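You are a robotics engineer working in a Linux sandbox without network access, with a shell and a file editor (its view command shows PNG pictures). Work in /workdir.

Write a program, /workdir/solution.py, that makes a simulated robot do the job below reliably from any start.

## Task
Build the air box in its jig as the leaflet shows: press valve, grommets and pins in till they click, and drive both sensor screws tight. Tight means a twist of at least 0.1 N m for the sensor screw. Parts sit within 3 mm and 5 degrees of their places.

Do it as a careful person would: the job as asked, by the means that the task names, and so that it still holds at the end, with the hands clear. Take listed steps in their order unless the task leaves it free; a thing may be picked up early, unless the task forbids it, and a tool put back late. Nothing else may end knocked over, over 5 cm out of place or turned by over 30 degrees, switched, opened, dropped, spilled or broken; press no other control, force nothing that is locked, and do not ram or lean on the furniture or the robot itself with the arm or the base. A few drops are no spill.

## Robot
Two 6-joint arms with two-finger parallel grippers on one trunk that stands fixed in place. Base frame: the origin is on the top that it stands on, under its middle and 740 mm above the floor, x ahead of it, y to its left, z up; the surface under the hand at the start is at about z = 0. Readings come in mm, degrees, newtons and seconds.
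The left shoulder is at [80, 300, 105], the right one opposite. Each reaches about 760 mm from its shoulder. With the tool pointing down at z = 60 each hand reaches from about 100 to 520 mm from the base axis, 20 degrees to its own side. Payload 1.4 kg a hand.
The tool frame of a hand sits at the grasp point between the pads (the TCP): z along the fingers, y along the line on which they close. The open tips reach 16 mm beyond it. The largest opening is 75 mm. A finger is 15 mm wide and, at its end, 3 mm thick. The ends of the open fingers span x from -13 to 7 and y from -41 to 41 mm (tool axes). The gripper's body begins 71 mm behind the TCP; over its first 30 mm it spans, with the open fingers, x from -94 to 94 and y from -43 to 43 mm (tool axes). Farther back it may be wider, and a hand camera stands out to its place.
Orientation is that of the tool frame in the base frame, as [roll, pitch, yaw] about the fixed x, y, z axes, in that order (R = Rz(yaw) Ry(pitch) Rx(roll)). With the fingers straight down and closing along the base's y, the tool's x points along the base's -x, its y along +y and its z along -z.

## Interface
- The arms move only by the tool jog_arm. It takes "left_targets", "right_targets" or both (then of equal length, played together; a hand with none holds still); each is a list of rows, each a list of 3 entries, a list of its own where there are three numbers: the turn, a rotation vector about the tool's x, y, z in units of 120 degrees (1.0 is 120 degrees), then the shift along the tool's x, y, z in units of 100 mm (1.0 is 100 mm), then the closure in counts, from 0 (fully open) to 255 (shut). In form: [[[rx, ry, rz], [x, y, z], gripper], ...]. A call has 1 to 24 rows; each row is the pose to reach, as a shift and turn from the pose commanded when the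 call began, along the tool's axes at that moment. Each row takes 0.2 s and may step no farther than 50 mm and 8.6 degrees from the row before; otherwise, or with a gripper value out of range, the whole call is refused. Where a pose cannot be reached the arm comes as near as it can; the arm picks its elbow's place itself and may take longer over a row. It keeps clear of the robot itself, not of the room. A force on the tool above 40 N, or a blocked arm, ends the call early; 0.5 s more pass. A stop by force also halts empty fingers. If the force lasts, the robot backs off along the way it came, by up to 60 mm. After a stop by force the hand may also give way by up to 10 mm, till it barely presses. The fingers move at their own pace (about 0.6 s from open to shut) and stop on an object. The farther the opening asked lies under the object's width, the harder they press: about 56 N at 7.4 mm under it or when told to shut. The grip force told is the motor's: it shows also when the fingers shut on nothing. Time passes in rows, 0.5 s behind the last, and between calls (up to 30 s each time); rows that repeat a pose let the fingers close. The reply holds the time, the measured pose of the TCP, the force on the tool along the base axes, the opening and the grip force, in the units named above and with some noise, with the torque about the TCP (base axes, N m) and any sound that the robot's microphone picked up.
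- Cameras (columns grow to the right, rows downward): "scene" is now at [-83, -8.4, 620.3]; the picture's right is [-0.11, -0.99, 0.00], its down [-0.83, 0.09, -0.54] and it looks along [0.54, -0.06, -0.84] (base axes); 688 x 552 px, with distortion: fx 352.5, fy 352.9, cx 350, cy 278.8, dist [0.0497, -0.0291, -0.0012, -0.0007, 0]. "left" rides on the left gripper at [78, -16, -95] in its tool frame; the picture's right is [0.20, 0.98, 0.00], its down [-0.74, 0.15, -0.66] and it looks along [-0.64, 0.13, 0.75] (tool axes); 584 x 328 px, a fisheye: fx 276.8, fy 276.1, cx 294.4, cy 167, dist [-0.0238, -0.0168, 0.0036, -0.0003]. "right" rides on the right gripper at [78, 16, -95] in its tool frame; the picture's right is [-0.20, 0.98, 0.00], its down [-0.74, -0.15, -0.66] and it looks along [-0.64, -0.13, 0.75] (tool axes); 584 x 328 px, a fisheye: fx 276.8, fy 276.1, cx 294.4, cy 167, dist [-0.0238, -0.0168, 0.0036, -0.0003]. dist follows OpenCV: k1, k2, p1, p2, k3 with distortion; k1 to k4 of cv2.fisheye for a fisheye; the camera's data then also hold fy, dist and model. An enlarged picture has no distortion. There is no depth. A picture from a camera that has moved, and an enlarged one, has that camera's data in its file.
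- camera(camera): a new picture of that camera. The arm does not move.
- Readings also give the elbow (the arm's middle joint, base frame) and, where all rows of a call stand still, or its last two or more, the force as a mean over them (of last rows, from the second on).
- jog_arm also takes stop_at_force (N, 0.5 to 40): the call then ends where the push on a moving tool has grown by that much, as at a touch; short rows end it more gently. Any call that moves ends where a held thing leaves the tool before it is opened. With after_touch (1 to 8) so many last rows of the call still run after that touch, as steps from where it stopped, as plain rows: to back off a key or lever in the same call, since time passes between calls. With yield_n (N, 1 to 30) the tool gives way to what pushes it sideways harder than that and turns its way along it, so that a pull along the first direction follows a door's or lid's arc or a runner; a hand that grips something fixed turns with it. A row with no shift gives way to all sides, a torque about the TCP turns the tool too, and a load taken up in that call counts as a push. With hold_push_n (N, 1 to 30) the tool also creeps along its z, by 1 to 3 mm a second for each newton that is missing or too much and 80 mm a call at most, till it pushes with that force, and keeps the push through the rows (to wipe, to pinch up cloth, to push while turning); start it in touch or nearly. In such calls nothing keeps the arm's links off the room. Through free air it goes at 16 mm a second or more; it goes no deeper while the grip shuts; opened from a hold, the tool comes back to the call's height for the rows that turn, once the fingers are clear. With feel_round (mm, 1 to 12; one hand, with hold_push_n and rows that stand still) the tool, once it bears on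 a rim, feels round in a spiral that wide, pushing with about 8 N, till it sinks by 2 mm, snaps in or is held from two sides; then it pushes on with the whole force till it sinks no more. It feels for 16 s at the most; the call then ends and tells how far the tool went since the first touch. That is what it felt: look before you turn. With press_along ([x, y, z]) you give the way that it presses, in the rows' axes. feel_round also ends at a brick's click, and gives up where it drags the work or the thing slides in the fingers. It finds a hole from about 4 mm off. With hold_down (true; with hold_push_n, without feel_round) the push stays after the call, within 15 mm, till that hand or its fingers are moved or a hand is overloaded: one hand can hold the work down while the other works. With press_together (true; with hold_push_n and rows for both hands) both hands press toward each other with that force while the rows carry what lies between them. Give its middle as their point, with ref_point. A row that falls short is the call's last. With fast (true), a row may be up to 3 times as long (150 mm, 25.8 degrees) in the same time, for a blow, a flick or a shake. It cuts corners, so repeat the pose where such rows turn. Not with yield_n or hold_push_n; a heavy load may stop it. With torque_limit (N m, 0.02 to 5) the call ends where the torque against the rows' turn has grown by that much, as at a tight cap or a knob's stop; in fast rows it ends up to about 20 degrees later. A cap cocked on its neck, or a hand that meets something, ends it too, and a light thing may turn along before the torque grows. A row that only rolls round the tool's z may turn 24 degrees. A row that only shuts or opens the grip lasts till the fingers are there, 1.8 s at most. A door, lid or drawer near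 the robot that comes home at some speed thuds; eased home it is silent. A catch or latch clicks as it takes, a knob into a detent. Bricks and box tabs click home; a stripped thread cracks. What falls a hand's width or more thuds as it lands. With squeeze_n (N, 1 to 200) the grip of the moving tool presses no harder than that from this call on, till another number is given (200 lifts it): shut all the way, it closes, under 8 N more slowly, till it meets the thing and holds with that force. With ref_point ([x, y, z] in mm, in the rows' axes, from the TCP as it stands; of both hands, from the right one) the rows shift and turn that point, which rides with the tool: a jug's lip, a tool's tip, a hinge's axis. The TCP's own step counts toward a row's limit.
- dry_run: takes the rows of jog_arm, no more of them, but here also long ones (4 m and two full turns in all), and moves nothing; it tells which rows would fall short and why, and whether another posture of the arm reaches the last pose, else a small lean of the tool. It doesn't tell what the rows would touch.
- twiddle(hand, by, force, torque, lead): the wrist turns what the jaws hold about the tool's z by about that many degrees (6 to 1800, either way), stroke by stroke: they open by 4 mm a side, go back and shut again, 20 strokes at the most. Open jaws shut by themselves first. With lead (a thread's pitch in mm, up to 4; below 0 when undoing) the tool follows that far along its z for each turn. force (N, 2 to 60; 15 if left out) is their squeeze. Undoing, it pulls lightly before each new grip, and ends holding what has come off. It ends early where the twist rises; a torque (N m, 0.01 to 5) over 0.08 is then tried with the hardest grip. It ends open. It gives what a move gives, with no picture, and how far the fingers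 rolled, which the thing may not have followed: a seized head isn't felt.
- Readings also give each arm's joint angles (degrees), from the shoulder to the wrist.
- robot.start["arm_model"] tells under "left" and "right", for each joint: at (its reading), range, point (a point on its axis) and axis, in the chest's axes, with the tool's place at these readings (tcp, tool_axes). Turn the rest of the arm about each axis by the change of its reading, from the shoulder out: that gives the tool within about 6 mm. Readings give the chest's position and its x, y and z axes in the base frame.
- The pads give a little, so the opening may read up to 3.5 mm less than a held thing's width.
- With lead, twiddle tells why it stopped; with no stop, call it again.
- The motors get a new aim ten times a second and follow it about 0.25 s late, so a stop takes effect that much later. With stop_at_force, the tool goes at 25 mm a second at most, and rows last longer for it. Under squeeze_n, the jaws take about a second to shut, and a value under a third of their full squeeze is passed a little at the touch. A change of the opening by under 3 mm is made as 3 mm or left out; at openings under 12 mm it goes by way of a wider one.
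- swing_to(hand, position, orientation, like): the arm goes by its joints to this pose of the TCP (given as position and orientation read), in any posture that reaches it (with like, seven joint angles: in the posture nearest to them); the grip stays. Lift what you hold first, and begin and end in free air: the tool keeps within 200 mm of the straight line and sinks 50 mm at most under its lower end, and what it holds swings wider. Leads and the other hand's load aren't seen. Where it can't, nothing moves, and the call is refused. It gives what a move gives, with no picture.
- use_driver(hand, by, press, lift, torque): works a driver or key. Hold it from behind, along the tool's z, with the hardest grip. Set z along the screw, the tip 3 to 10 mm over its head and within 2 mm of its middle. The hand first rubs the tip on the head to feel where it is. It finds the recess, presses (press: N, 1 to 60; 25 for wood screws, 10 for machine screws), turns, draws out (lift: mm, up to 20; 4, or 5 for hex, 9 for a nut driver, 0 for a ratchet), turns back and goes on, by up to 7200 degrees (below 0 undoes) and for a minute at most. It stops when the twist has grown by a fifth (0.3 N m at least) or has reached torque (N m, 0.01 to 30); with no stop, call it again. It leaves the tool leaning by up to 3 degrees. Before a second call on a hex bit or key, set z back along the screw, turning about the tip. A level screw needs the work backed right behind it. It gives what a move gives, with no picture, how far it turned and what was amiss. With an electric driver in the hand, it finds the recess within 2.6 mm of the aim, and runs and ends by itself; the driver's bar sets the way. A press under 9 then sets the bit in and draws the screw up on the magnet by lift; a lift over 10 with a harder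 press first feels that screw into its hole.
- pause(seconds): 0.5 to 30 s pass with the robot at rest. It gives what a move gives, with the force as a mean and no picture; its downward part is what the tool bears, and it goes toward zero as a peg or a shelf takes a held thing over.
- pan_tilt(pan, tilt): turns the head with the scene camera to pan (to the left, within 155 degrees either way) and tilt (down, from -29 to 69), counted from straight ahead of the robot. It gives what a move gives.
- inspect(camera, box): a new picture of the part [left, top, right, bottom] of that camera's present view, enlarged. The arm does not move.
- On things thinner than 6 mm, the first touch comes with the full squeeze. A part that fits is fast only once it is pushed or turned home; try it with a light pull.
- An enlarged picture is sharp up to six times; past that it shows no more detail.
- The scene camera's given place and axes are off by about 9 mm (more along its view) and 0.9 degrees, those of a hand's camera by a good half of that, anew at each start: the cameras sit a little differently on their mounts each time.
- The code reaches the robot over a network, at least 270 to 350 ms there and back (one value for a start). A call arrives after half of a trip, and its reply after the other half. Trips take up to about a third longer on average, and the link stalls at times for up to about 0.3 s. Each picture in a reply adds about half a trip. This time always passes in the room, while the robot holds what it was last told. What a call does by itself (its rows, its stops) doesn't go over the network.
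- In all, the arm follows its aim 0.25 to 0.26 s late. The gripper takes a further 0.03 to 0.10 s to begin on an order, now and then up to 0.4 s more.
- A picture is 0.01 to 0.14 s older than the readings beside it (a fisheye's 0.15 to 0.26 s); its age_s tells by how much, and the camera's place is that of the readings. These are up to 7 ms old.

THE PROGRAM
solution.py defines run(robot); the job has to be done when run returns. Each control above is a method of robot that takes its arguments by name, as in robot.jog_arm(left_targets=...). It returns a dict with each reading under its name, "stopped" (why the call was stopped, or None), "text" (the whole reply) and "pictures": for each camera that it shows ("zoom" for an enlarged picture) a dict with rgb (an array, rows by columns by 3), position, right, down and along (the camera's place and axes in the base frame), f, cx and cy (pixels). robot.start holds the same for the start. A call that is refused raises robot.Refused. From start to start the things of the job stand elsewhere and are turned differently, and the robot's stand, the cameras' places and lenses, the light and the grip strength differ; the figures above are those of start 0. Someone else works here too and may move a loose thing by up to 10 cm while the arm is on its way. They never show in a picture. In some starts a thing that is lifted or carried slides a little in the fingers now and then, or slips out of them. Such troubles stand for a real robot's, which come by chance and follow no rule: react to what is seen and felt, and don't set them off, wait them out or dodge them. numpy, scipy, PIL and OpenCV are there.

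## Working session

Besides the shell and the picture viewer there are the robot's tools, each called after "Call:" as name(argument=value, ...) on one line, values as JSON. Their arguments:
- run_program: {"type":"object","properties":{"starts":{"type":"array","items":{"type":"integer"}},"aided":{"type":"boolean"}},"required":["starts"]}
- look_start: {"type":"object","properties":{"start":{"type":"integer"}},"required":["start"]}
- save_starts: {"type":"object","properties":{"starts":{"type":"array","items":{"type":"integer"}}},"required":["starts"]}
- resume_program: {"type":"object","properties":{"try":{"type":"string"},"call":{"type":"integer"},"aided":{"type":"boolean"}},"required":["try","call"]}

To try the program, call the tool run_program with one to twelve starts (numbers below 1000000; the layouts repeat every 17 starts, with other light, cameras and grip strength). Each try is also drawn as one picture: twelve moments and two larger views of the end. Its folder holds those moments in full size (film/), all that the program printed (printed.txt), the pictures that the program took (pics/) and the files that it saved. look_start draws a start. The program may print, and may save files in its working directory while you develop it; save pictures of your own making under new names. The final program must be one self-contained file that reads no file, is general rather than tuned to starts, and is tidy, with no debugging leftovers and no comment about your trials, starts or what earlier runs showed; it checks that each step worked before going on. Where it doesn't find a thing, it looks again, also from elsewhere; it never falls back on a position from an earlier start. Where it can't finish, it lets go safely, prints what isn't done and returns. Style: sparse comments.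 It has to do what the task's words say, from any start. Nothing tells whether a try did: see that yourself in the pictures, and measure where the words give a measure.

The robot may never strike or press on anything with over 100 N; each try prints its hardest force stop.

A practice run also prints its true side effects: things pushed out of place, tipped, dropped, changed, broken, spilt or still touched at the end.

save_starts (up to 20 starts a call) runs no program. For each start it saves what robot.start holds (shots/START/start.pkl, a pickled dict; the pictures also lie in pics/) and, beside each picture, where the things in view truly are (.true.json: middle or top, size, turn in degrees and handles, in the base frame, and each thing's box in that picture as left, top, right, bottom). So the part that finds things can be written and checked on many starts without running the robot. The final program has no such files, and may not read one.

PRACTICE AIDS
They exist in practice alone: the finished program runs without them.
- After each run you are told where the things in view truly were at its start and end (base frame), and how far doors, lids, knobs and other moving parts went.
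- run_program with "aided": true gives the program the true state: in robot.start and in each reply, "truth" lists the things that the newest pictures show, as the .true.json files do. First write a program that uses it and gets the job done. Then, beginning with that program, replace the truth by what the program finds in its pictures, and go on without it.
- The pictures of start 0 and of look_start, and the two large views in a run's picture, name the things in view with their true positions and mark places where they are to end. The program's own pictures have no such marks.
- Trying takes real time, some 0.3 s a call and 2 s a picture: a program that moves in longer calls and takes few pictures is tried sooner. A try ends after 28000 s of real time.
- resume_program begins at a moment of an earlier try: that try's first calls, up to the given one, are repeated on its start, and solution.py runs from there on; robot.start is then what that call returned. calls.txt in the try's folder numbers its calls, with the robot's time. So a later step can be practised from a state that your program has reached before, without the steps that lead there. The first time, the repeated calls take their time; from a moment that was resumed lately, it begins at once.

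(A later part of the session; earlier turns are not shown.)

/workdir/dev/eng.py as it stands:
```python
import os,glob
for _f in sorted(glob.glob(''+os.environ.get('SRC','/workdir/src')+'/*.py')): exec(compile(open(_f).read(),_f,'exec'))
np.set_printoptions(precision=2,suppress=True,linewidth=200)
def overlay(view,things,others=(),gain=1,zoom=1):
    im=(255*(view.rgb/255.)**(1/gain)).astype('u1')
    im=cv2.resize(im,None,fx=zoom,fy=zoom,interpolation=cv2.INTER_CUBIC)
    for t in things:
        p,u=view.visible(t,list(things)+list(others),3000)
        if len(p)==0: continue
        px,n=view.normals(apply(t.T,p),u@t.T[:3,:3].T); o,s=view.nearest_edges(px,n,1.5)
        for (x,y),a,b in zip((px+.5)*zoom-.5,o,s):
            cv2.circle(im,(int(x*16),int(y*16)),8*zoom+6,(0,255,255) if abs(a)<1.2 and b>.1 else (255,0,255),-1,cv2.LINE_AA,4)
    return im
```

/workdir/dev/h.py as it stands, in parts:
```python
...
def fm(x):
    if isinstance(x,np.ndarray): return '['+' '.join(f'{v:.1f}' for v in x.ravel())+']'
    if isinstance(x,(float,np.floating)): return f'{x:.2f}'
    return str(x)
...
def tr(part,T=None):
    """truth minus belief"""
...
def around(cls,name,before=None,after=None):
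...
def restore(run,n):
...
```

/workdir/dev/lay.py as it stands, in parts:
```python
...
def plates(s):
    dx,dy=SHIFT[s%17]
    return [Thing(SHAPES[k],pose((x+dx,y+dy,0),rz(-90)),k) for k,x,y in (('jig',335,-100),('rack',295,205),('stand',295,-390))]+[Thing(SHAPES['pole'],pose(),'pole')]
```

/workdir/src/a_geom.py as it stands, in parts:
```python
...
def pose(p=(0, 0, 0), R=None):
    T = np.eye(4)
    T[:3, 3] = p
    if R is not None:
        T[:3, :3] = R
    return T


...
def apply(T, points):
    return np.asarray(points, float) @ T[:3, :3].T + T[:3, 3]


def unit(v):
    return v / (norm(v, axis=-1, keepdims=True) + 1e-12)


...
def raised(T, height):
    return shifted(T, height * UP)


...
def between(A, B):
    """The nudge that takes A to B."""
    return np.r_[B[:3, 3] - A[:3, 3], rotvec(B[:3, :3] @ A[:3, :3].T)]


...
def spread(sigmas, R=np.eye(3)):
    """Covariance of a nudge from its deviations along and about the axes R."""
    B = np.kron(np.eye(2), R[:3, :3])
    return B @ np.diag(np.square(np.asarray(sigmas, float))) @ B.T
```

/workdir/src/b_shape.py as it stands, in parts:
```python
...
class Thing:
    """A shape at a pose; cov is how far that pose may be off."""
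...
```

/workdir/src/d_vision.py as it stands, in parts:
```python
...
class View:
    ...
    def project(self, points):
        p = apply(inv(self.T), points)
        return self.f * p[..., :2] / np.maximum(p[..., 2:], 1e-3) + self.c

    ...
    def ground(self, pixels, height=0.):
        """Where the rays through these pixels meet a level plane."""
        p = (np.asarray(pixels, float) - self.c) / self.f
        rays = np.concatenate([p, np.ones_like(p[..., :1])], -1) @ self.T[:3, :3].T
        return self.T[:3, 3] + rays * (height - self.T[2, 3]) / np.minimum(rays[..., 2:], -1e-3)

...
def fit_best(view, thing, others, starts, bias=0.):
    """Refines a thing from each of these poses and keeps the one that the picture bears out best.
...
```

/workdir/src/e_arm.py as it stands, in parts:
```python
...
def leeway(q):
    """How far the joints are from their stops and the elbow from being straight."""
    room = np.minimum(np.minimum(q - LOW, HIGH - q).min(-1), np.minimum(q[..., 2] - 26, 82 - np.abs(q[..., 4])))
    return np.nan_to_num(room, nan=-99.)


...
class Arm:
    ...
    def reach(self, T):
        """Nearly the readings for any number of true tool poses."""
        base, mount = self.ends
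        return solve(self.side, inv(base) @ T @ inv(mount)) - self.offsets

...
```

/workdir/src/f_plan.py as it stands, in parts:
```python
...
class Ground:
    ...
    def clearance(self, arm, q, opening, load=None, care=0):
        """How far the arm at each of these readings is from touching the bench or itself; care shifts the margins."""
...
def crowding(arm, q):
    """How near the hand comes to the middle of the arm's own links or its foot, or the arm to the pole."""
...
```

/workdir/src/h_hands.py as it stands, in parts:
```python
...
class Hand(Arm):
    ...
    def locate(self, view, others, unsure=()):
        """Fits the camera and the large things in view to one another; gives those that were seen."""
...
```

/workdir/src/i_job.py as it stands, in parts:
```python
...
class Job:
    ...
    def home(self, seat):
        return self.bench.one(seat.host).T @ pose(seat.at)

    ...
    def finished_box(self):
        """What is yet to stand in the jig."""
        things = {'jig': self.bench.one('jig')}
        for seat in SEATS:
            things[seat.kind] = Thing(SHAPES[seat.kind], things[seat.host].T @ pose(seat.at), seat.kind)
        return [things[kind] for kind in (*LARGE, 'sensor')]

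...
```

```bash
cd /workdir/dev; cat lay.py p1.py; sed -n 1,94p ../src/e_arm.py
```

```text
import sys; sys.path[:0]=['/workdir/dev','/workdir']
from eng import *
import json,pickle
NAMES={'compact housing':'housing','panel filter':'filter','compact cover':'cover','plug-in sensor':'sensor','drain valve':'valve','mount grommet':'grommet','locking pin':'pin','sensor screw':'screw'}
SHIFT={0:(0,0),1:(0,0),2:(0,-100),3:(0,400),4:(0,-200),5:(0,300),6:(0,300),7:(0,0),8:(0,150),9:(-50,-50),10:(0,0),11:(-50,-50),12:(0,-100),13:(0,0),14:(0,0),15:(0,0),16:(0,-100)}
def truth(s):
    T=[]
    for c in ('scene','left','right'):
        for t in json.load(open(f'/workdir/shots/{s}/pics/000_{c}.true.json'))['things']:
            if not any(t['name']==u['name'] and t.get('centre')==u.get('centre') for u in T): T.append(t)
    return T
def from_truth(t):
    k=NAMES.get(t['name'])
    if not k: return None
    sh=SHAPES[k]
    R=rz(t['yaw'])@ry(t['tilt'])
    if k in ('pin','screw') or (k in HEADS and 20<t['tilt']<160): R=rz(t['yaw'])@ry(-t['tilt'])
    if k=='driver': R=rz(t['yaw'])@ry(-t['tilt'])@ry(90)
    if k=='sensor' and t['tilt']>5: R=rz(t['yaw'])@rx(t['tilt'])
    return Thing(sh,pose(np.array(t['centre'])-R@sh.middle,R),k)
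def plates(s):
    dx,dy=SHIFT[s%17]
    return [Thing(SHAPES[k],pose((x+dx,y+dy,0),rz(-90)),k) for k,x,y in (('jig',335,-100),('rack',295,205),('stand',295,-390))]+[Thing(SHAPES['pole'],pose(),'pole')]
from lay import *
import time
class R: start=pickle.load(open('/workdir/shots/0/start.pkl','rb'))
def show(legs,kind):
    out=[]
    for n,(a,k,T) in enumerate(legs):
        G=GRIPS[kind].poses[k]
        out.append(f"{a.name[0]}{angle(G[:3,2],-UP):.0f}"+(f"@{T[:2,3].round().astype(int).tolist()}".replace(' ','') if n<len(legs)-1 else ''))
    return ' '.join(out)
def scene(s):
    job=Job(R); b=job.bench
    b.things+=plates(s)[:3]+[x for x in map(from_truth,truth(s)) if x]
    for t in truth(s):
        if t['name'] not in NAMES and 'driver' not in t['name']:
            x=Shape(50); x.block(-t['size'][0]/2,t['size'][0]/2,-t['size'][1]/2,t['size'][1]/2,0,t['foot_top_z'][1]); b.things.append(Thing(x.done(),pose((*t['centre'][:2],0),rz(t['yaw'])),'x'))
    dx,dy=SHIFT[s]; b.mat[105:275,(1100-700+dy)//4:(1100+500+dy)//4]=True
    return job,b
if __name__=='__main__':
  for s in map(int,sys.argv[1:]):
    t0=time.time(); job,b=scene(s); jig=b.one('jig'); out=[]
    for t in list(job.in_the_way()):
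        out.append('mv'+t.kind[:3]); r=job.plan(t,job.spots(t),2.5)
        if r is None: out.append(f'!!clear {t.kind}'); continue
        t.T=r[1][-1][2]
    for seat in SEATS:
        c=b.loose(seat.kind)
        if not c: continue
        t=c[0]; goal=job.home(seat)
        r=job.plan(t,job.goals(seat),2.5); g=b.ground(t)
        if r is None:
            out.append(f'!!{t.kind}{t.middle.round()}({[int(np.isfinite(grip_costs(a,t.kind,T,g,*h)).sum()) for T,h in ((t.T,()),(goal,(seat.push,seat.lift))) for a in job.hands]})')
        elif r[0]>11 or len(r[1])>1: out.append(f'{t.kind[:3]} {r[0]:.0f} '+show(r[1],t.kind)+(' TILT' if angle(r[1][-1][2][:3,2],UP)>2 else ''))
        t.T=goal; b.fitted.append(t)
    print(s,f'{time.time()-t0:.0f}s',' | '.join(out),flush=True)
# ---------------------------------------------------------------- the arms

LOW, HIGH = np.array([-148, -88, 2, -88, -88, -118.]), np.array([148, 118, 175, 88, 88, 118.])
FOREARM, TOOL = np.array([-60, 0, 245.]), np.array([44, 0, 166.3])
STIFFNESS = np.array([80, 80, 80, 10, 10, 10.])
FRICTION = np.array([.4, 1, .8, .7, .55, .5])
PLAY = np.array([.14, .05, .02, .05, .05, .05])
OPEN = 75.
SUBSETS = [used for n in range(1, 7) for used in itertools.combinations(range(6), n)]


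def hinge(axis, angles, offset):
    """Poses that are shifted by offset and then turned about one of their axes."""
    T = np.zeros(np.shape(angles) + (4, 4))
    i, j = (axis + 1) % 3, (axis + 2) % 3
    T[..., axis, axis] = T[..., 3, 3] = 1
    T[..., i, i] = T[..., j, j] = np.cos(angles * DEG)
    T[..., j, i] = np.sin(angles * DEG)
    T[..., i, j] = -T[..., j, i]
    T[..., :3, 3] = offset
    return T


def links(side, q):
    """The frames at the six joints and at the tool, for any number of joint vectors."""
    a, b, c, d, e, f = np.moveaxis(np.asarray(q, float), -1, 0)
    steps = [hinge(2, a, (60, 300 * side, 105.1)), hinge(1, b, (20, 0, 0)), hinge(1, c, (0, 0, 264)),
             hinge(1, d, FOREARM), hinge(0, -e, (0, 0, 74)), hinge(2, f, (0, 0, 0)), pose(TOOL)]
    return list(itertools.accumulate(steps, np.matmul))


def solve(side, T):
    """Joint angles for any number of tool poses; nan where out of reach."""
    R = T[..., :3, :3]
    wrist = T[..., :3, 3] - R @ TOOL - (60, 300 * side, 105.1)
    a = np.arctan2(wrist[..., 1], wrist[..., 0])
    cos, sin = np.cos(a)[..., None], np.sin(a)[..., None]
    ahead, across = cos * R[..., 0, :] + sin * R[..., 1, :], cos * R[..., 1, :] - sin * R[..., 0, :]
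    e = np.arcsin(np.clip(across[..., 2], -1, 1))
    f = np.arctan2(across[..., 0], across[..., 1])
    pitch = np.arctan2(ahead[..., 2], R[..., 2, 2])
    r = np.hypot(wrist[..., 0], wrist[..., 1]) - 20 - 74 * np.sin(pitch)
    z = wrist[..., 2] - 74 * np.cos(pitch)
    length = norm(FOREARM)
    k = (r * r + z * z - 264 ** 2 - length ** 2) / (2 * 264 * length)
    bend = np.arccos(np.where(np.abs(k) < 1, k, np.nan))
    b = np.arctan2(r, z) - np.arctan2(length * np.sin(bend), 264 + length * k)
    c = bend - math.atan2(FOREARM[0], FOREARM[2])
    return wrap(np.stack([a, b, c, pitch - b - c, e, f], -1) / DEG)


def leeway(q):
    """How far the joints are from their stops and the elbow from being straight."""
    room = np.minimum(np.minimum(q - LOW, HIGH - q).min(-1), np.minimum(q[..., 2] - 26, 82 - np.abs(q[..., 4])))
    return np.nan_to_num(room, nan=-99.)


def jacobian(frames, point):
    """The nudge of a point on the tool for a degree at each joint."""
    axes = np.stack([sign * F[..., :3, k] for F, k, sign in zip(frames, (2, 1, 1, 1, 0, 2), (1, 1, 1, 1, -1, 1))], -2)
    arms = np.stack([point - F[..., :3, 3] for F in frames[:6]], -2)
    return np.swapaxes(np.concatenate([np.cross(axes, arms) * DEG, axes], -1), -1, -2)


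def wind_up(frames, force, point):
    """How much farther the joints must be sent for a point of the tool to push with this force."""
    return force @ jacobian(frames, point)[..., :3, :] / (1000 * DEG * DEG * STIFFNESS)


def carried(lever):
    """Turns a nudge about one point into the same nudge about a point this far off."""
    M = np.eye(6)
    M[:3, 3:] = np.cross(np.eye(3), lever).T * DEG
    return M


def holding_torques(frames):
    masses = [(1.5, 2, (0, 0, 0)), (1., 2, FOREARM / 2), (.45, 3, (0, 0, 10)), (.4, 5, (0, 0, 35)), (.9, 6, (-25, 0, -95))]
    torques = np.zeros(6)
    for k, (mass, link, point) in enumerate(masses):
        point = (frames[1][:3, 3] + frames[2][:3, 3]) / 2 if k == 0 else apply(frames[link], point)
        torques[:k + 2] -= (9.81e-3 * mass / DEG * jacobian(frames, point)[2])[:k + 2]
    return torques


def tool_pose(reply, name):
    return pose(reply[name + '_position'], Rotation.from_euler('xyz', reply[name + '_orientation'], degrees=True).as_matrix())


def rows_for(moves, openings):
    """Rows for the robot, with turns that go on past half a turn without a jump."""
    rows, turn = [], np.zeros(3)
    for move, opening in zip(moves, openings):
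        v = rotvec(move)
```

```bash
cd /workdir/dev; cat > w1.py <<'F'
from p1 import *
def built(s):
    job=Job(R); b=job.bench; b.things+=plates(s)[:3]; b.things+=job.finished_box()
    c=b.one('cover')
    for seat in SEATS:
        if seat.kind in('pin','grommet','screw'): b.things.append(Thing(SHAPES[seat.kind],job.home(seat),seat.kind))
    return job,b
OUT=np.array([[6.6,0,9],[6.5,0,15.5],[-4,0,15.5],[-7.5,0,12],[-29,0,-12.3]])
def span(lean):
    p=np.linspace(OUT[:-1],OUT[1:],60).reshape(-1,3)@ry(180+lean).T
    low=p[:,2].min(); u=p[p[:,2]<low+1.6,0]
    return u.min(),u.max(),low
def windows(arm,foot,ground,lean,back,tilt,elbow):
    u0,u1,low=span(lean); u=min((u0+u1)/2,u0+back)
    outward = unit(np.cross(foot - (60, 300 * arm.side, 0), UP))
    start=pose((-u,0,-low),ry(180+lean))
    tools=np.array([pose(foot,rot(tilt*outward)@rz(-y))@start for y in range(0,360,4)])
    for T in tools: T[2,3]+=foot[2]-apply(T,np.vstack([OUT[:4]+(0,s*7,0) for s in(-1,1)]))[:,2].min()
    q=arm.reach(tools)
    good=(leeway(q)>1.5)&(leeway(arm.reach(tools+9*RISE))>0)&(np.nan_to_num(q[:,2])>elbow)
    if good.any(): good[good]=(ground.clearance(arm,q[good],ROUND_SCREW,care=-1)>-.6)&(crowding(arm,q[good])>75)
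    best=0;n=0
    for i in range(180):
        n=n+1 if good[i%90] and (n==0 or np.abs(q[i%90]-q[(i-1)%90]).max()<20) else int(good[i%90]); best=max(best,n)
    return 4*max(best-1,0)
if __name__=='__main__':
  print('spans',[(l,round(span(l)[1]-span(l)[0],1)) for l in range(-60,25,5)])
  leans=list(range(-60,21,5))
  print(' '*22,' '.join(f'{l:3d}' for l in leans))
  for s in (0,2,3,4,5,8,9):
    job,b=built(s); c=b.one('cover')
    for hole in SCREW_HOLES:
        foot=apply(c.T,(*hole,FLANGE)); screw=min(b.all('screw'),key=lambda t:norm(t.middle-foot)); g=b.ground(screw)
        for arm in job.hands:
            w=[max(windows(arm,foot,g,l,4,t,40) for t in (0,4,8)) for l in leans]
            if max(w): print(f'{s} {hole[0]:4d} {arm.name[0]} r{norm(foot[:2]-(60,300*arm.side)):.0f}'.ljust(22),' '.join(f'{x:3d}' if x else '  .' for x in w))
F
time python w1.py
```

```text
spans [(-60, np.float64(3.7)), (-55, np.float64(3.3)), (-50, np.float64(3.2)), (-45, np.float64(3.1)), (-40, np.float64(3.1)), (-35, np.float64(3.3)), (-30, np.float64(3.5)), (-25, np.float64(4.2)), (-20, np.float64(4.9)), (-15, np.float64(6.3)), (-10, np.float64(9.2)), (-5, np.float64(11.2)), (0, np.float64(12.1)), (5, np.float64(12.3)), (10, np.float64(11.2)), (15, np.float64(8.6)), (20, np.float64(7.8))]
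                       -60 -55 -50 -45 -40 -35 -30 -25 -20 -15 -10  -5   0   5  10  15  20
0  -53 l r443           36  28  20  20  16   8   .   .   .   .   .   .   4   8   .   .   .
0  -53 r r374            .   .   .   .   .   .   .   .   4  20  28  32  36  20   .   .   .
0   -5 l r481           28  28  24  24  16  28  32  32  44  16   .   .   .   .   .   8  12
0   -5 r r343          124 128 132 132 136 144  84  88  92  96  96 100 100 100  68  60  52
2  -53 l r525           36  28  28  20  16   8   .   .   .   .   .   .   .   .   .   .   .
2  -53 r r315            .   .   .   .   .   .   .   .   4  20  28  36  40  44  28   .   .
2   -5 l r566            8   8   .   .   .   .   .   .   .   .   .   .   .   .   .   .   .
2   -5 r r294          104 108 112 116 120 124  56  44 104 108 112 112 116 116  96  72  64
3  -53 l r280            .   .   .   .   .   .   .   .   8  20  28  36  44  48  36   .   .
3   -5 l r275           84  88  92  96  96  36  36  48  60  68  76 132 140 140 112  80  68
3   -5 r r665           52  52   .   .   .   .   .   .   .   .   .   .   .   .   .   .   .
4  -53 l r612           36  32  28  12   .   .   .   .   .   .   .   .   .   .   .   .   .
4  -53 r r280            .   .   .   .   .   .   .   .   8  20  28  36  44  48  36   .   .
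4   -5 r r275           84  88  92  96  96  36  36  48  60  68  76 132 140 140 112  80  68
5  -53 l r279            4   8   8   8   4   .   .   .  16  24  28  40  44  52  36   .   .
5   -5 l r291           60  64  68  72  36  28  40  48  68  80  92 148 156 156 100  72  64
5   -5 r r575          112 116 108  96  80  48   .   .   .   .   .   .   .   .   .   .   .
8  -53 l r338           36  28  24  16  12   4   .   .   .   .   4  16  24  24  20   4   .
8   -5 l r368           44  44  48  48  36  28  36  60  64  72  84 100 100  64  44  40  36
8   -5 r r449          140 140 144 148 148 152 160  68  52  52  40   .  20  24  28  28  28
9  -53 l r456           36  32  28  20  16   8   .   .   .   .   .   .   .   .   .   .   .
9  -53 r r303            .   .   .   .   .   .   .   .   4  20  28  36  44  40  24   .   .
9   -5 l r499           20  20  16  12   8  28  28  32  28   .   .   .   .   .   .   4   8
9   -5 r r273          116 120 124 128 132 140  80  92  96 100 100 104 104 108 112  80  68
real	0m7.349s
user	0m7.294s
sys	0m0.204s
```

```bash
cd /workdir/dev; sed -i 's/range(-60,25,5)/range(-20,65,5)/; s/list(range(-60,21,5))/list(range(-20,61,5))/; s/round(span(l)\[1\]-span(l)\[0\],1)/float(round(span(l)[1]-span(l)[0],1))/; s/u=min((u0+u1)\/2,u0+back)/u=min((u0+u1)\/2,u0+back) if lean>20 else (u0+u1)\/2/' w1.py; python - <<'F'
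from w1 import *
for l in (-10,0,10,30,45,50): print(l,np.round(span(l),1),(OUT@ry(180+l).T)[:,[0,2]].round(1).tolist())
F
python w1.py
```

```text
-10 [ -4.    5.2 -16.4] [[-4.9, -10.0], [-3.7, -16.4], [6.6, -14.6], [9.5, -10.5], [26.4, 17.1]]
0 [ -6.5   5.5 -15.5] [[-6.6, -9.0], [-6.5, -15.5], [4.0, -15.5], [7.5, -12.0], [29.0, 12.3]]
10 [ -7.7   3.5 -16. ] [[-8.1, -7.7], [-9.1, -14.1], [1.2, -16.0], [5.3, -13.1], [30.7, 7.1]]
30 [ -6.9   1.  -15.4] [[-10.2, -4.5], [-13.4, -10.2], [-4.3, -15.4], [0.5, -14.1], [31.3, -3.8]]
45 [ -9.6  22.6 -13.8] [[-11.0, -1.7], [-15.6, -6.4], [-8.1, -13.8], [-3.2, -13.8], [29.2, -11.8]]
50 [ -9.5  28.1 -14.3] [[-11.1, -0.7], [-16.1, -5.0], [-9.3, -13.0], [-4.4, -13.5], [28.1, -14.3]]
spans [(-20, 4.9), (-15, 6.3), (-10, 9.2), (-5, 11.2), (0, 12.1), (5, 12.3), (10, 11.2), (15, 8.6), (20, 7.8), (25, 7.7), (30, 7.9), (35, 9.7), (40, 14.3), (45, 32.3), (50, 37.6), (55, 13.7), (60, 7.5)]
                       -20 -15 -10  -5   0   5  10  15  20  25  30  35  40  45  50  55  60
0  -53 r r374            4  20  12   4   8   8   .   .   .   .   .   .   .   .   .   .   .
0   -5 l r481           44  16   .   .   .   .   .   8  12  16  16  20  20  20  16   .   .
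0   -5 r r343           92  96 100 100 100 104  68  60  52  48  40   4   .   .   .   .   .
2  -53 r r315            4  20  12  20  20  20  12   .   .   .   .   .   .   .   .   .   .
2   -5 l r566            .   .   .   .   .   .   .   .   .   .   .   .   4   .   .   .   .
2   -5 r r294          104 108 112 112 116 116  96  72  64  56  44   .   .   .   .   .   .
3  -53 l r280            8  20  12  20  24  20  12   .   .   .   .   .   .   .   .   .   .
3   -5 l r275           60  68  68  76  92 136 112  80  68  56  40   .   .   .   .   .   .
4  -53 r r280            8  20  12  20  24  20  12   .   .   .   .   .   .   .   .   .   .
4   -5 r r275           60  68  68  76  92 136 112  80  68  56  40   .   .   .   .   .   .
5  -53 l r279           16  24  20  24  24  20  12   .   .   .   .   .   .   .   .   .   .
5   -5 l r291           68  80  76  92 104 108 100  72  64  32  16   8   4  12   4   .   .
5   -5 r r575            .   .   .   .   .   .   .   .   .   .   .   .   .   4   .   .   .
8  -53 l r338            .   .   4   8  12  12   8   .   .   .   .   .   .   .   .   .   .
8   -5 l r368           64  72  68  76  76  48  28  40  36  24  20  20  20  28  20   .   .
8   -5 r r449           52  52  44   .  20  24  28  28  28  28  16  16  16  12   4   .   .
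9  -53 r r303            4  20  12  20  20  20  12   .   .   .   .   .   .   .   .   .   .
9   -5 l r499           28   .   .   .   .   .   .   4   8  12  12  16  12   .   .   .   .
9   -5 r r273           96 100 104 100 104 108 108  80  68  60  48   8   4   8   4   .   .
```

```bash
cd /workdir/dev; cat > g1.py <<'F'
import sys
from h import *
ims=[]
for a in sys.argv[1:]:
    s,n=map(int,a.split(':'))
    h,v=restore(s,n); b=h.bench; job=h.job
    c=b.one('cover'); homes=[c.T@pose(x.at) for x in SEATS if x.kind=='screw']
    look=v.ground(v.size/2,homes[0][2,3]); home=min(homes,key=lambda T:norm(v.project(T[:3,3])-v.size/2))
    part=min(b.all('screw'),key=lambda t:norm(t.middle-home[:3,3]))
    h.locate(v,h.around(),(part,)); others=h.around()
    home=min([c.T@pose(x.at) for x in SEATS if x.kind=='screw'],key=lambda T:norm(T[:3,3]-home[:3,3]))
    part.cov=spread((.5,.5,4,1.5,1.5,.1))
    out=[]
    for z in np.r_[-7.5:4.6:1.5]:
        sup=fit_best(v,part,others,[raised(home,z)]); out.append((sup,z,part.T))
    print(a,' '.join(f'{z}:{s_:.2f}/{between(home,T)[2]:.1f}' for s_,z,T in out))
    sup,z,part.T=max(out,key=lambda o:o[0]); print('  best',fm(between(home,part.T)),tr(part),'sensor',tr(b.one('sensor')),'cover',tr(c))
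    o=overlay(v,[part,b.one('sensor')],others,1.5); p=(v.project(part.middle)*1.5).astype(int); ims.append(cv2.resize(o[max(p[1]-150,0):p[1]+150,max(p[0]-150,0):p[0]+150],(500,500)))
cv2.imwrite('/workdir/pics/m.png',np.hstack(ims)[...,::-1])
F
python g1.py 165:348 160:702 153:683
```

```text
165:348 -7.5:0.13/-7.5 -6.0:0.45/-5.5 -4.5:0.35/-4.8 -3.0:0.30/-2.8 -1.5:0.55/-1.7 0.0:0.95/-0.4 1.5:0.38/1.2 3.0:0.50/2.9 4.5:0.29/4.2
  best [-0.1 0.2 -0.4 -0.4 -0.3 0.0] TRUE-est [-0.9 0.5 0.3] tilt 0/1 sensor TRUE-est [-1.1 1.1 -0.1] tilt 0/0 dyaw -0 cover TRUE-est [-0.8 0.7 0.8] tilt 0/0 dyaw 0
160:702 -7.5:0.88/-6.4 -6.0:0.87/-6.4 -4.5:0.61/-4.0 -3.0:0.60/-3.3 -1.5:0.38/-1.4 0.0:0.32/0.1 1.5:0.30/1.7 3.0:0.17/3.0 4.5:0.18/4.1
  best [-0.1 0.2 -6.4 0.4 -0.3 0.0] TRUE-est [-1.0 0.8 0.2] tilt 0/1 sensor TRUE-est [-1.6 1.3 -0.1] tilt 0/0 dyaw -1 cover TRUE-est [-1.6 0.9 0.9] tilt 0/0 dyaw -0
153:683 -7.5:0.39/-7.5 -6.0:0.90/-6.4 -4.5:0.68/-3.8 -3.0:0.58/-2.8 -1.5:0.35/-1.3 0.0:0.23/-0.1 1.5:0.19/1.5 3.0:0.17/2.9 4.5:0.19/4.4
  best [-0.2 0.3 -6.4 0.2 -0.1 -0.0] TRUE-est [-3.2 -0.0 0.2] tilt 0/0 sensor TRUE-est [-3.3 1.1 -0.4] tilt 0/0 dyaw -3 cover TRUE-est [-2.6 0.2 0.9] tilt 0/0 dyaw -0
```

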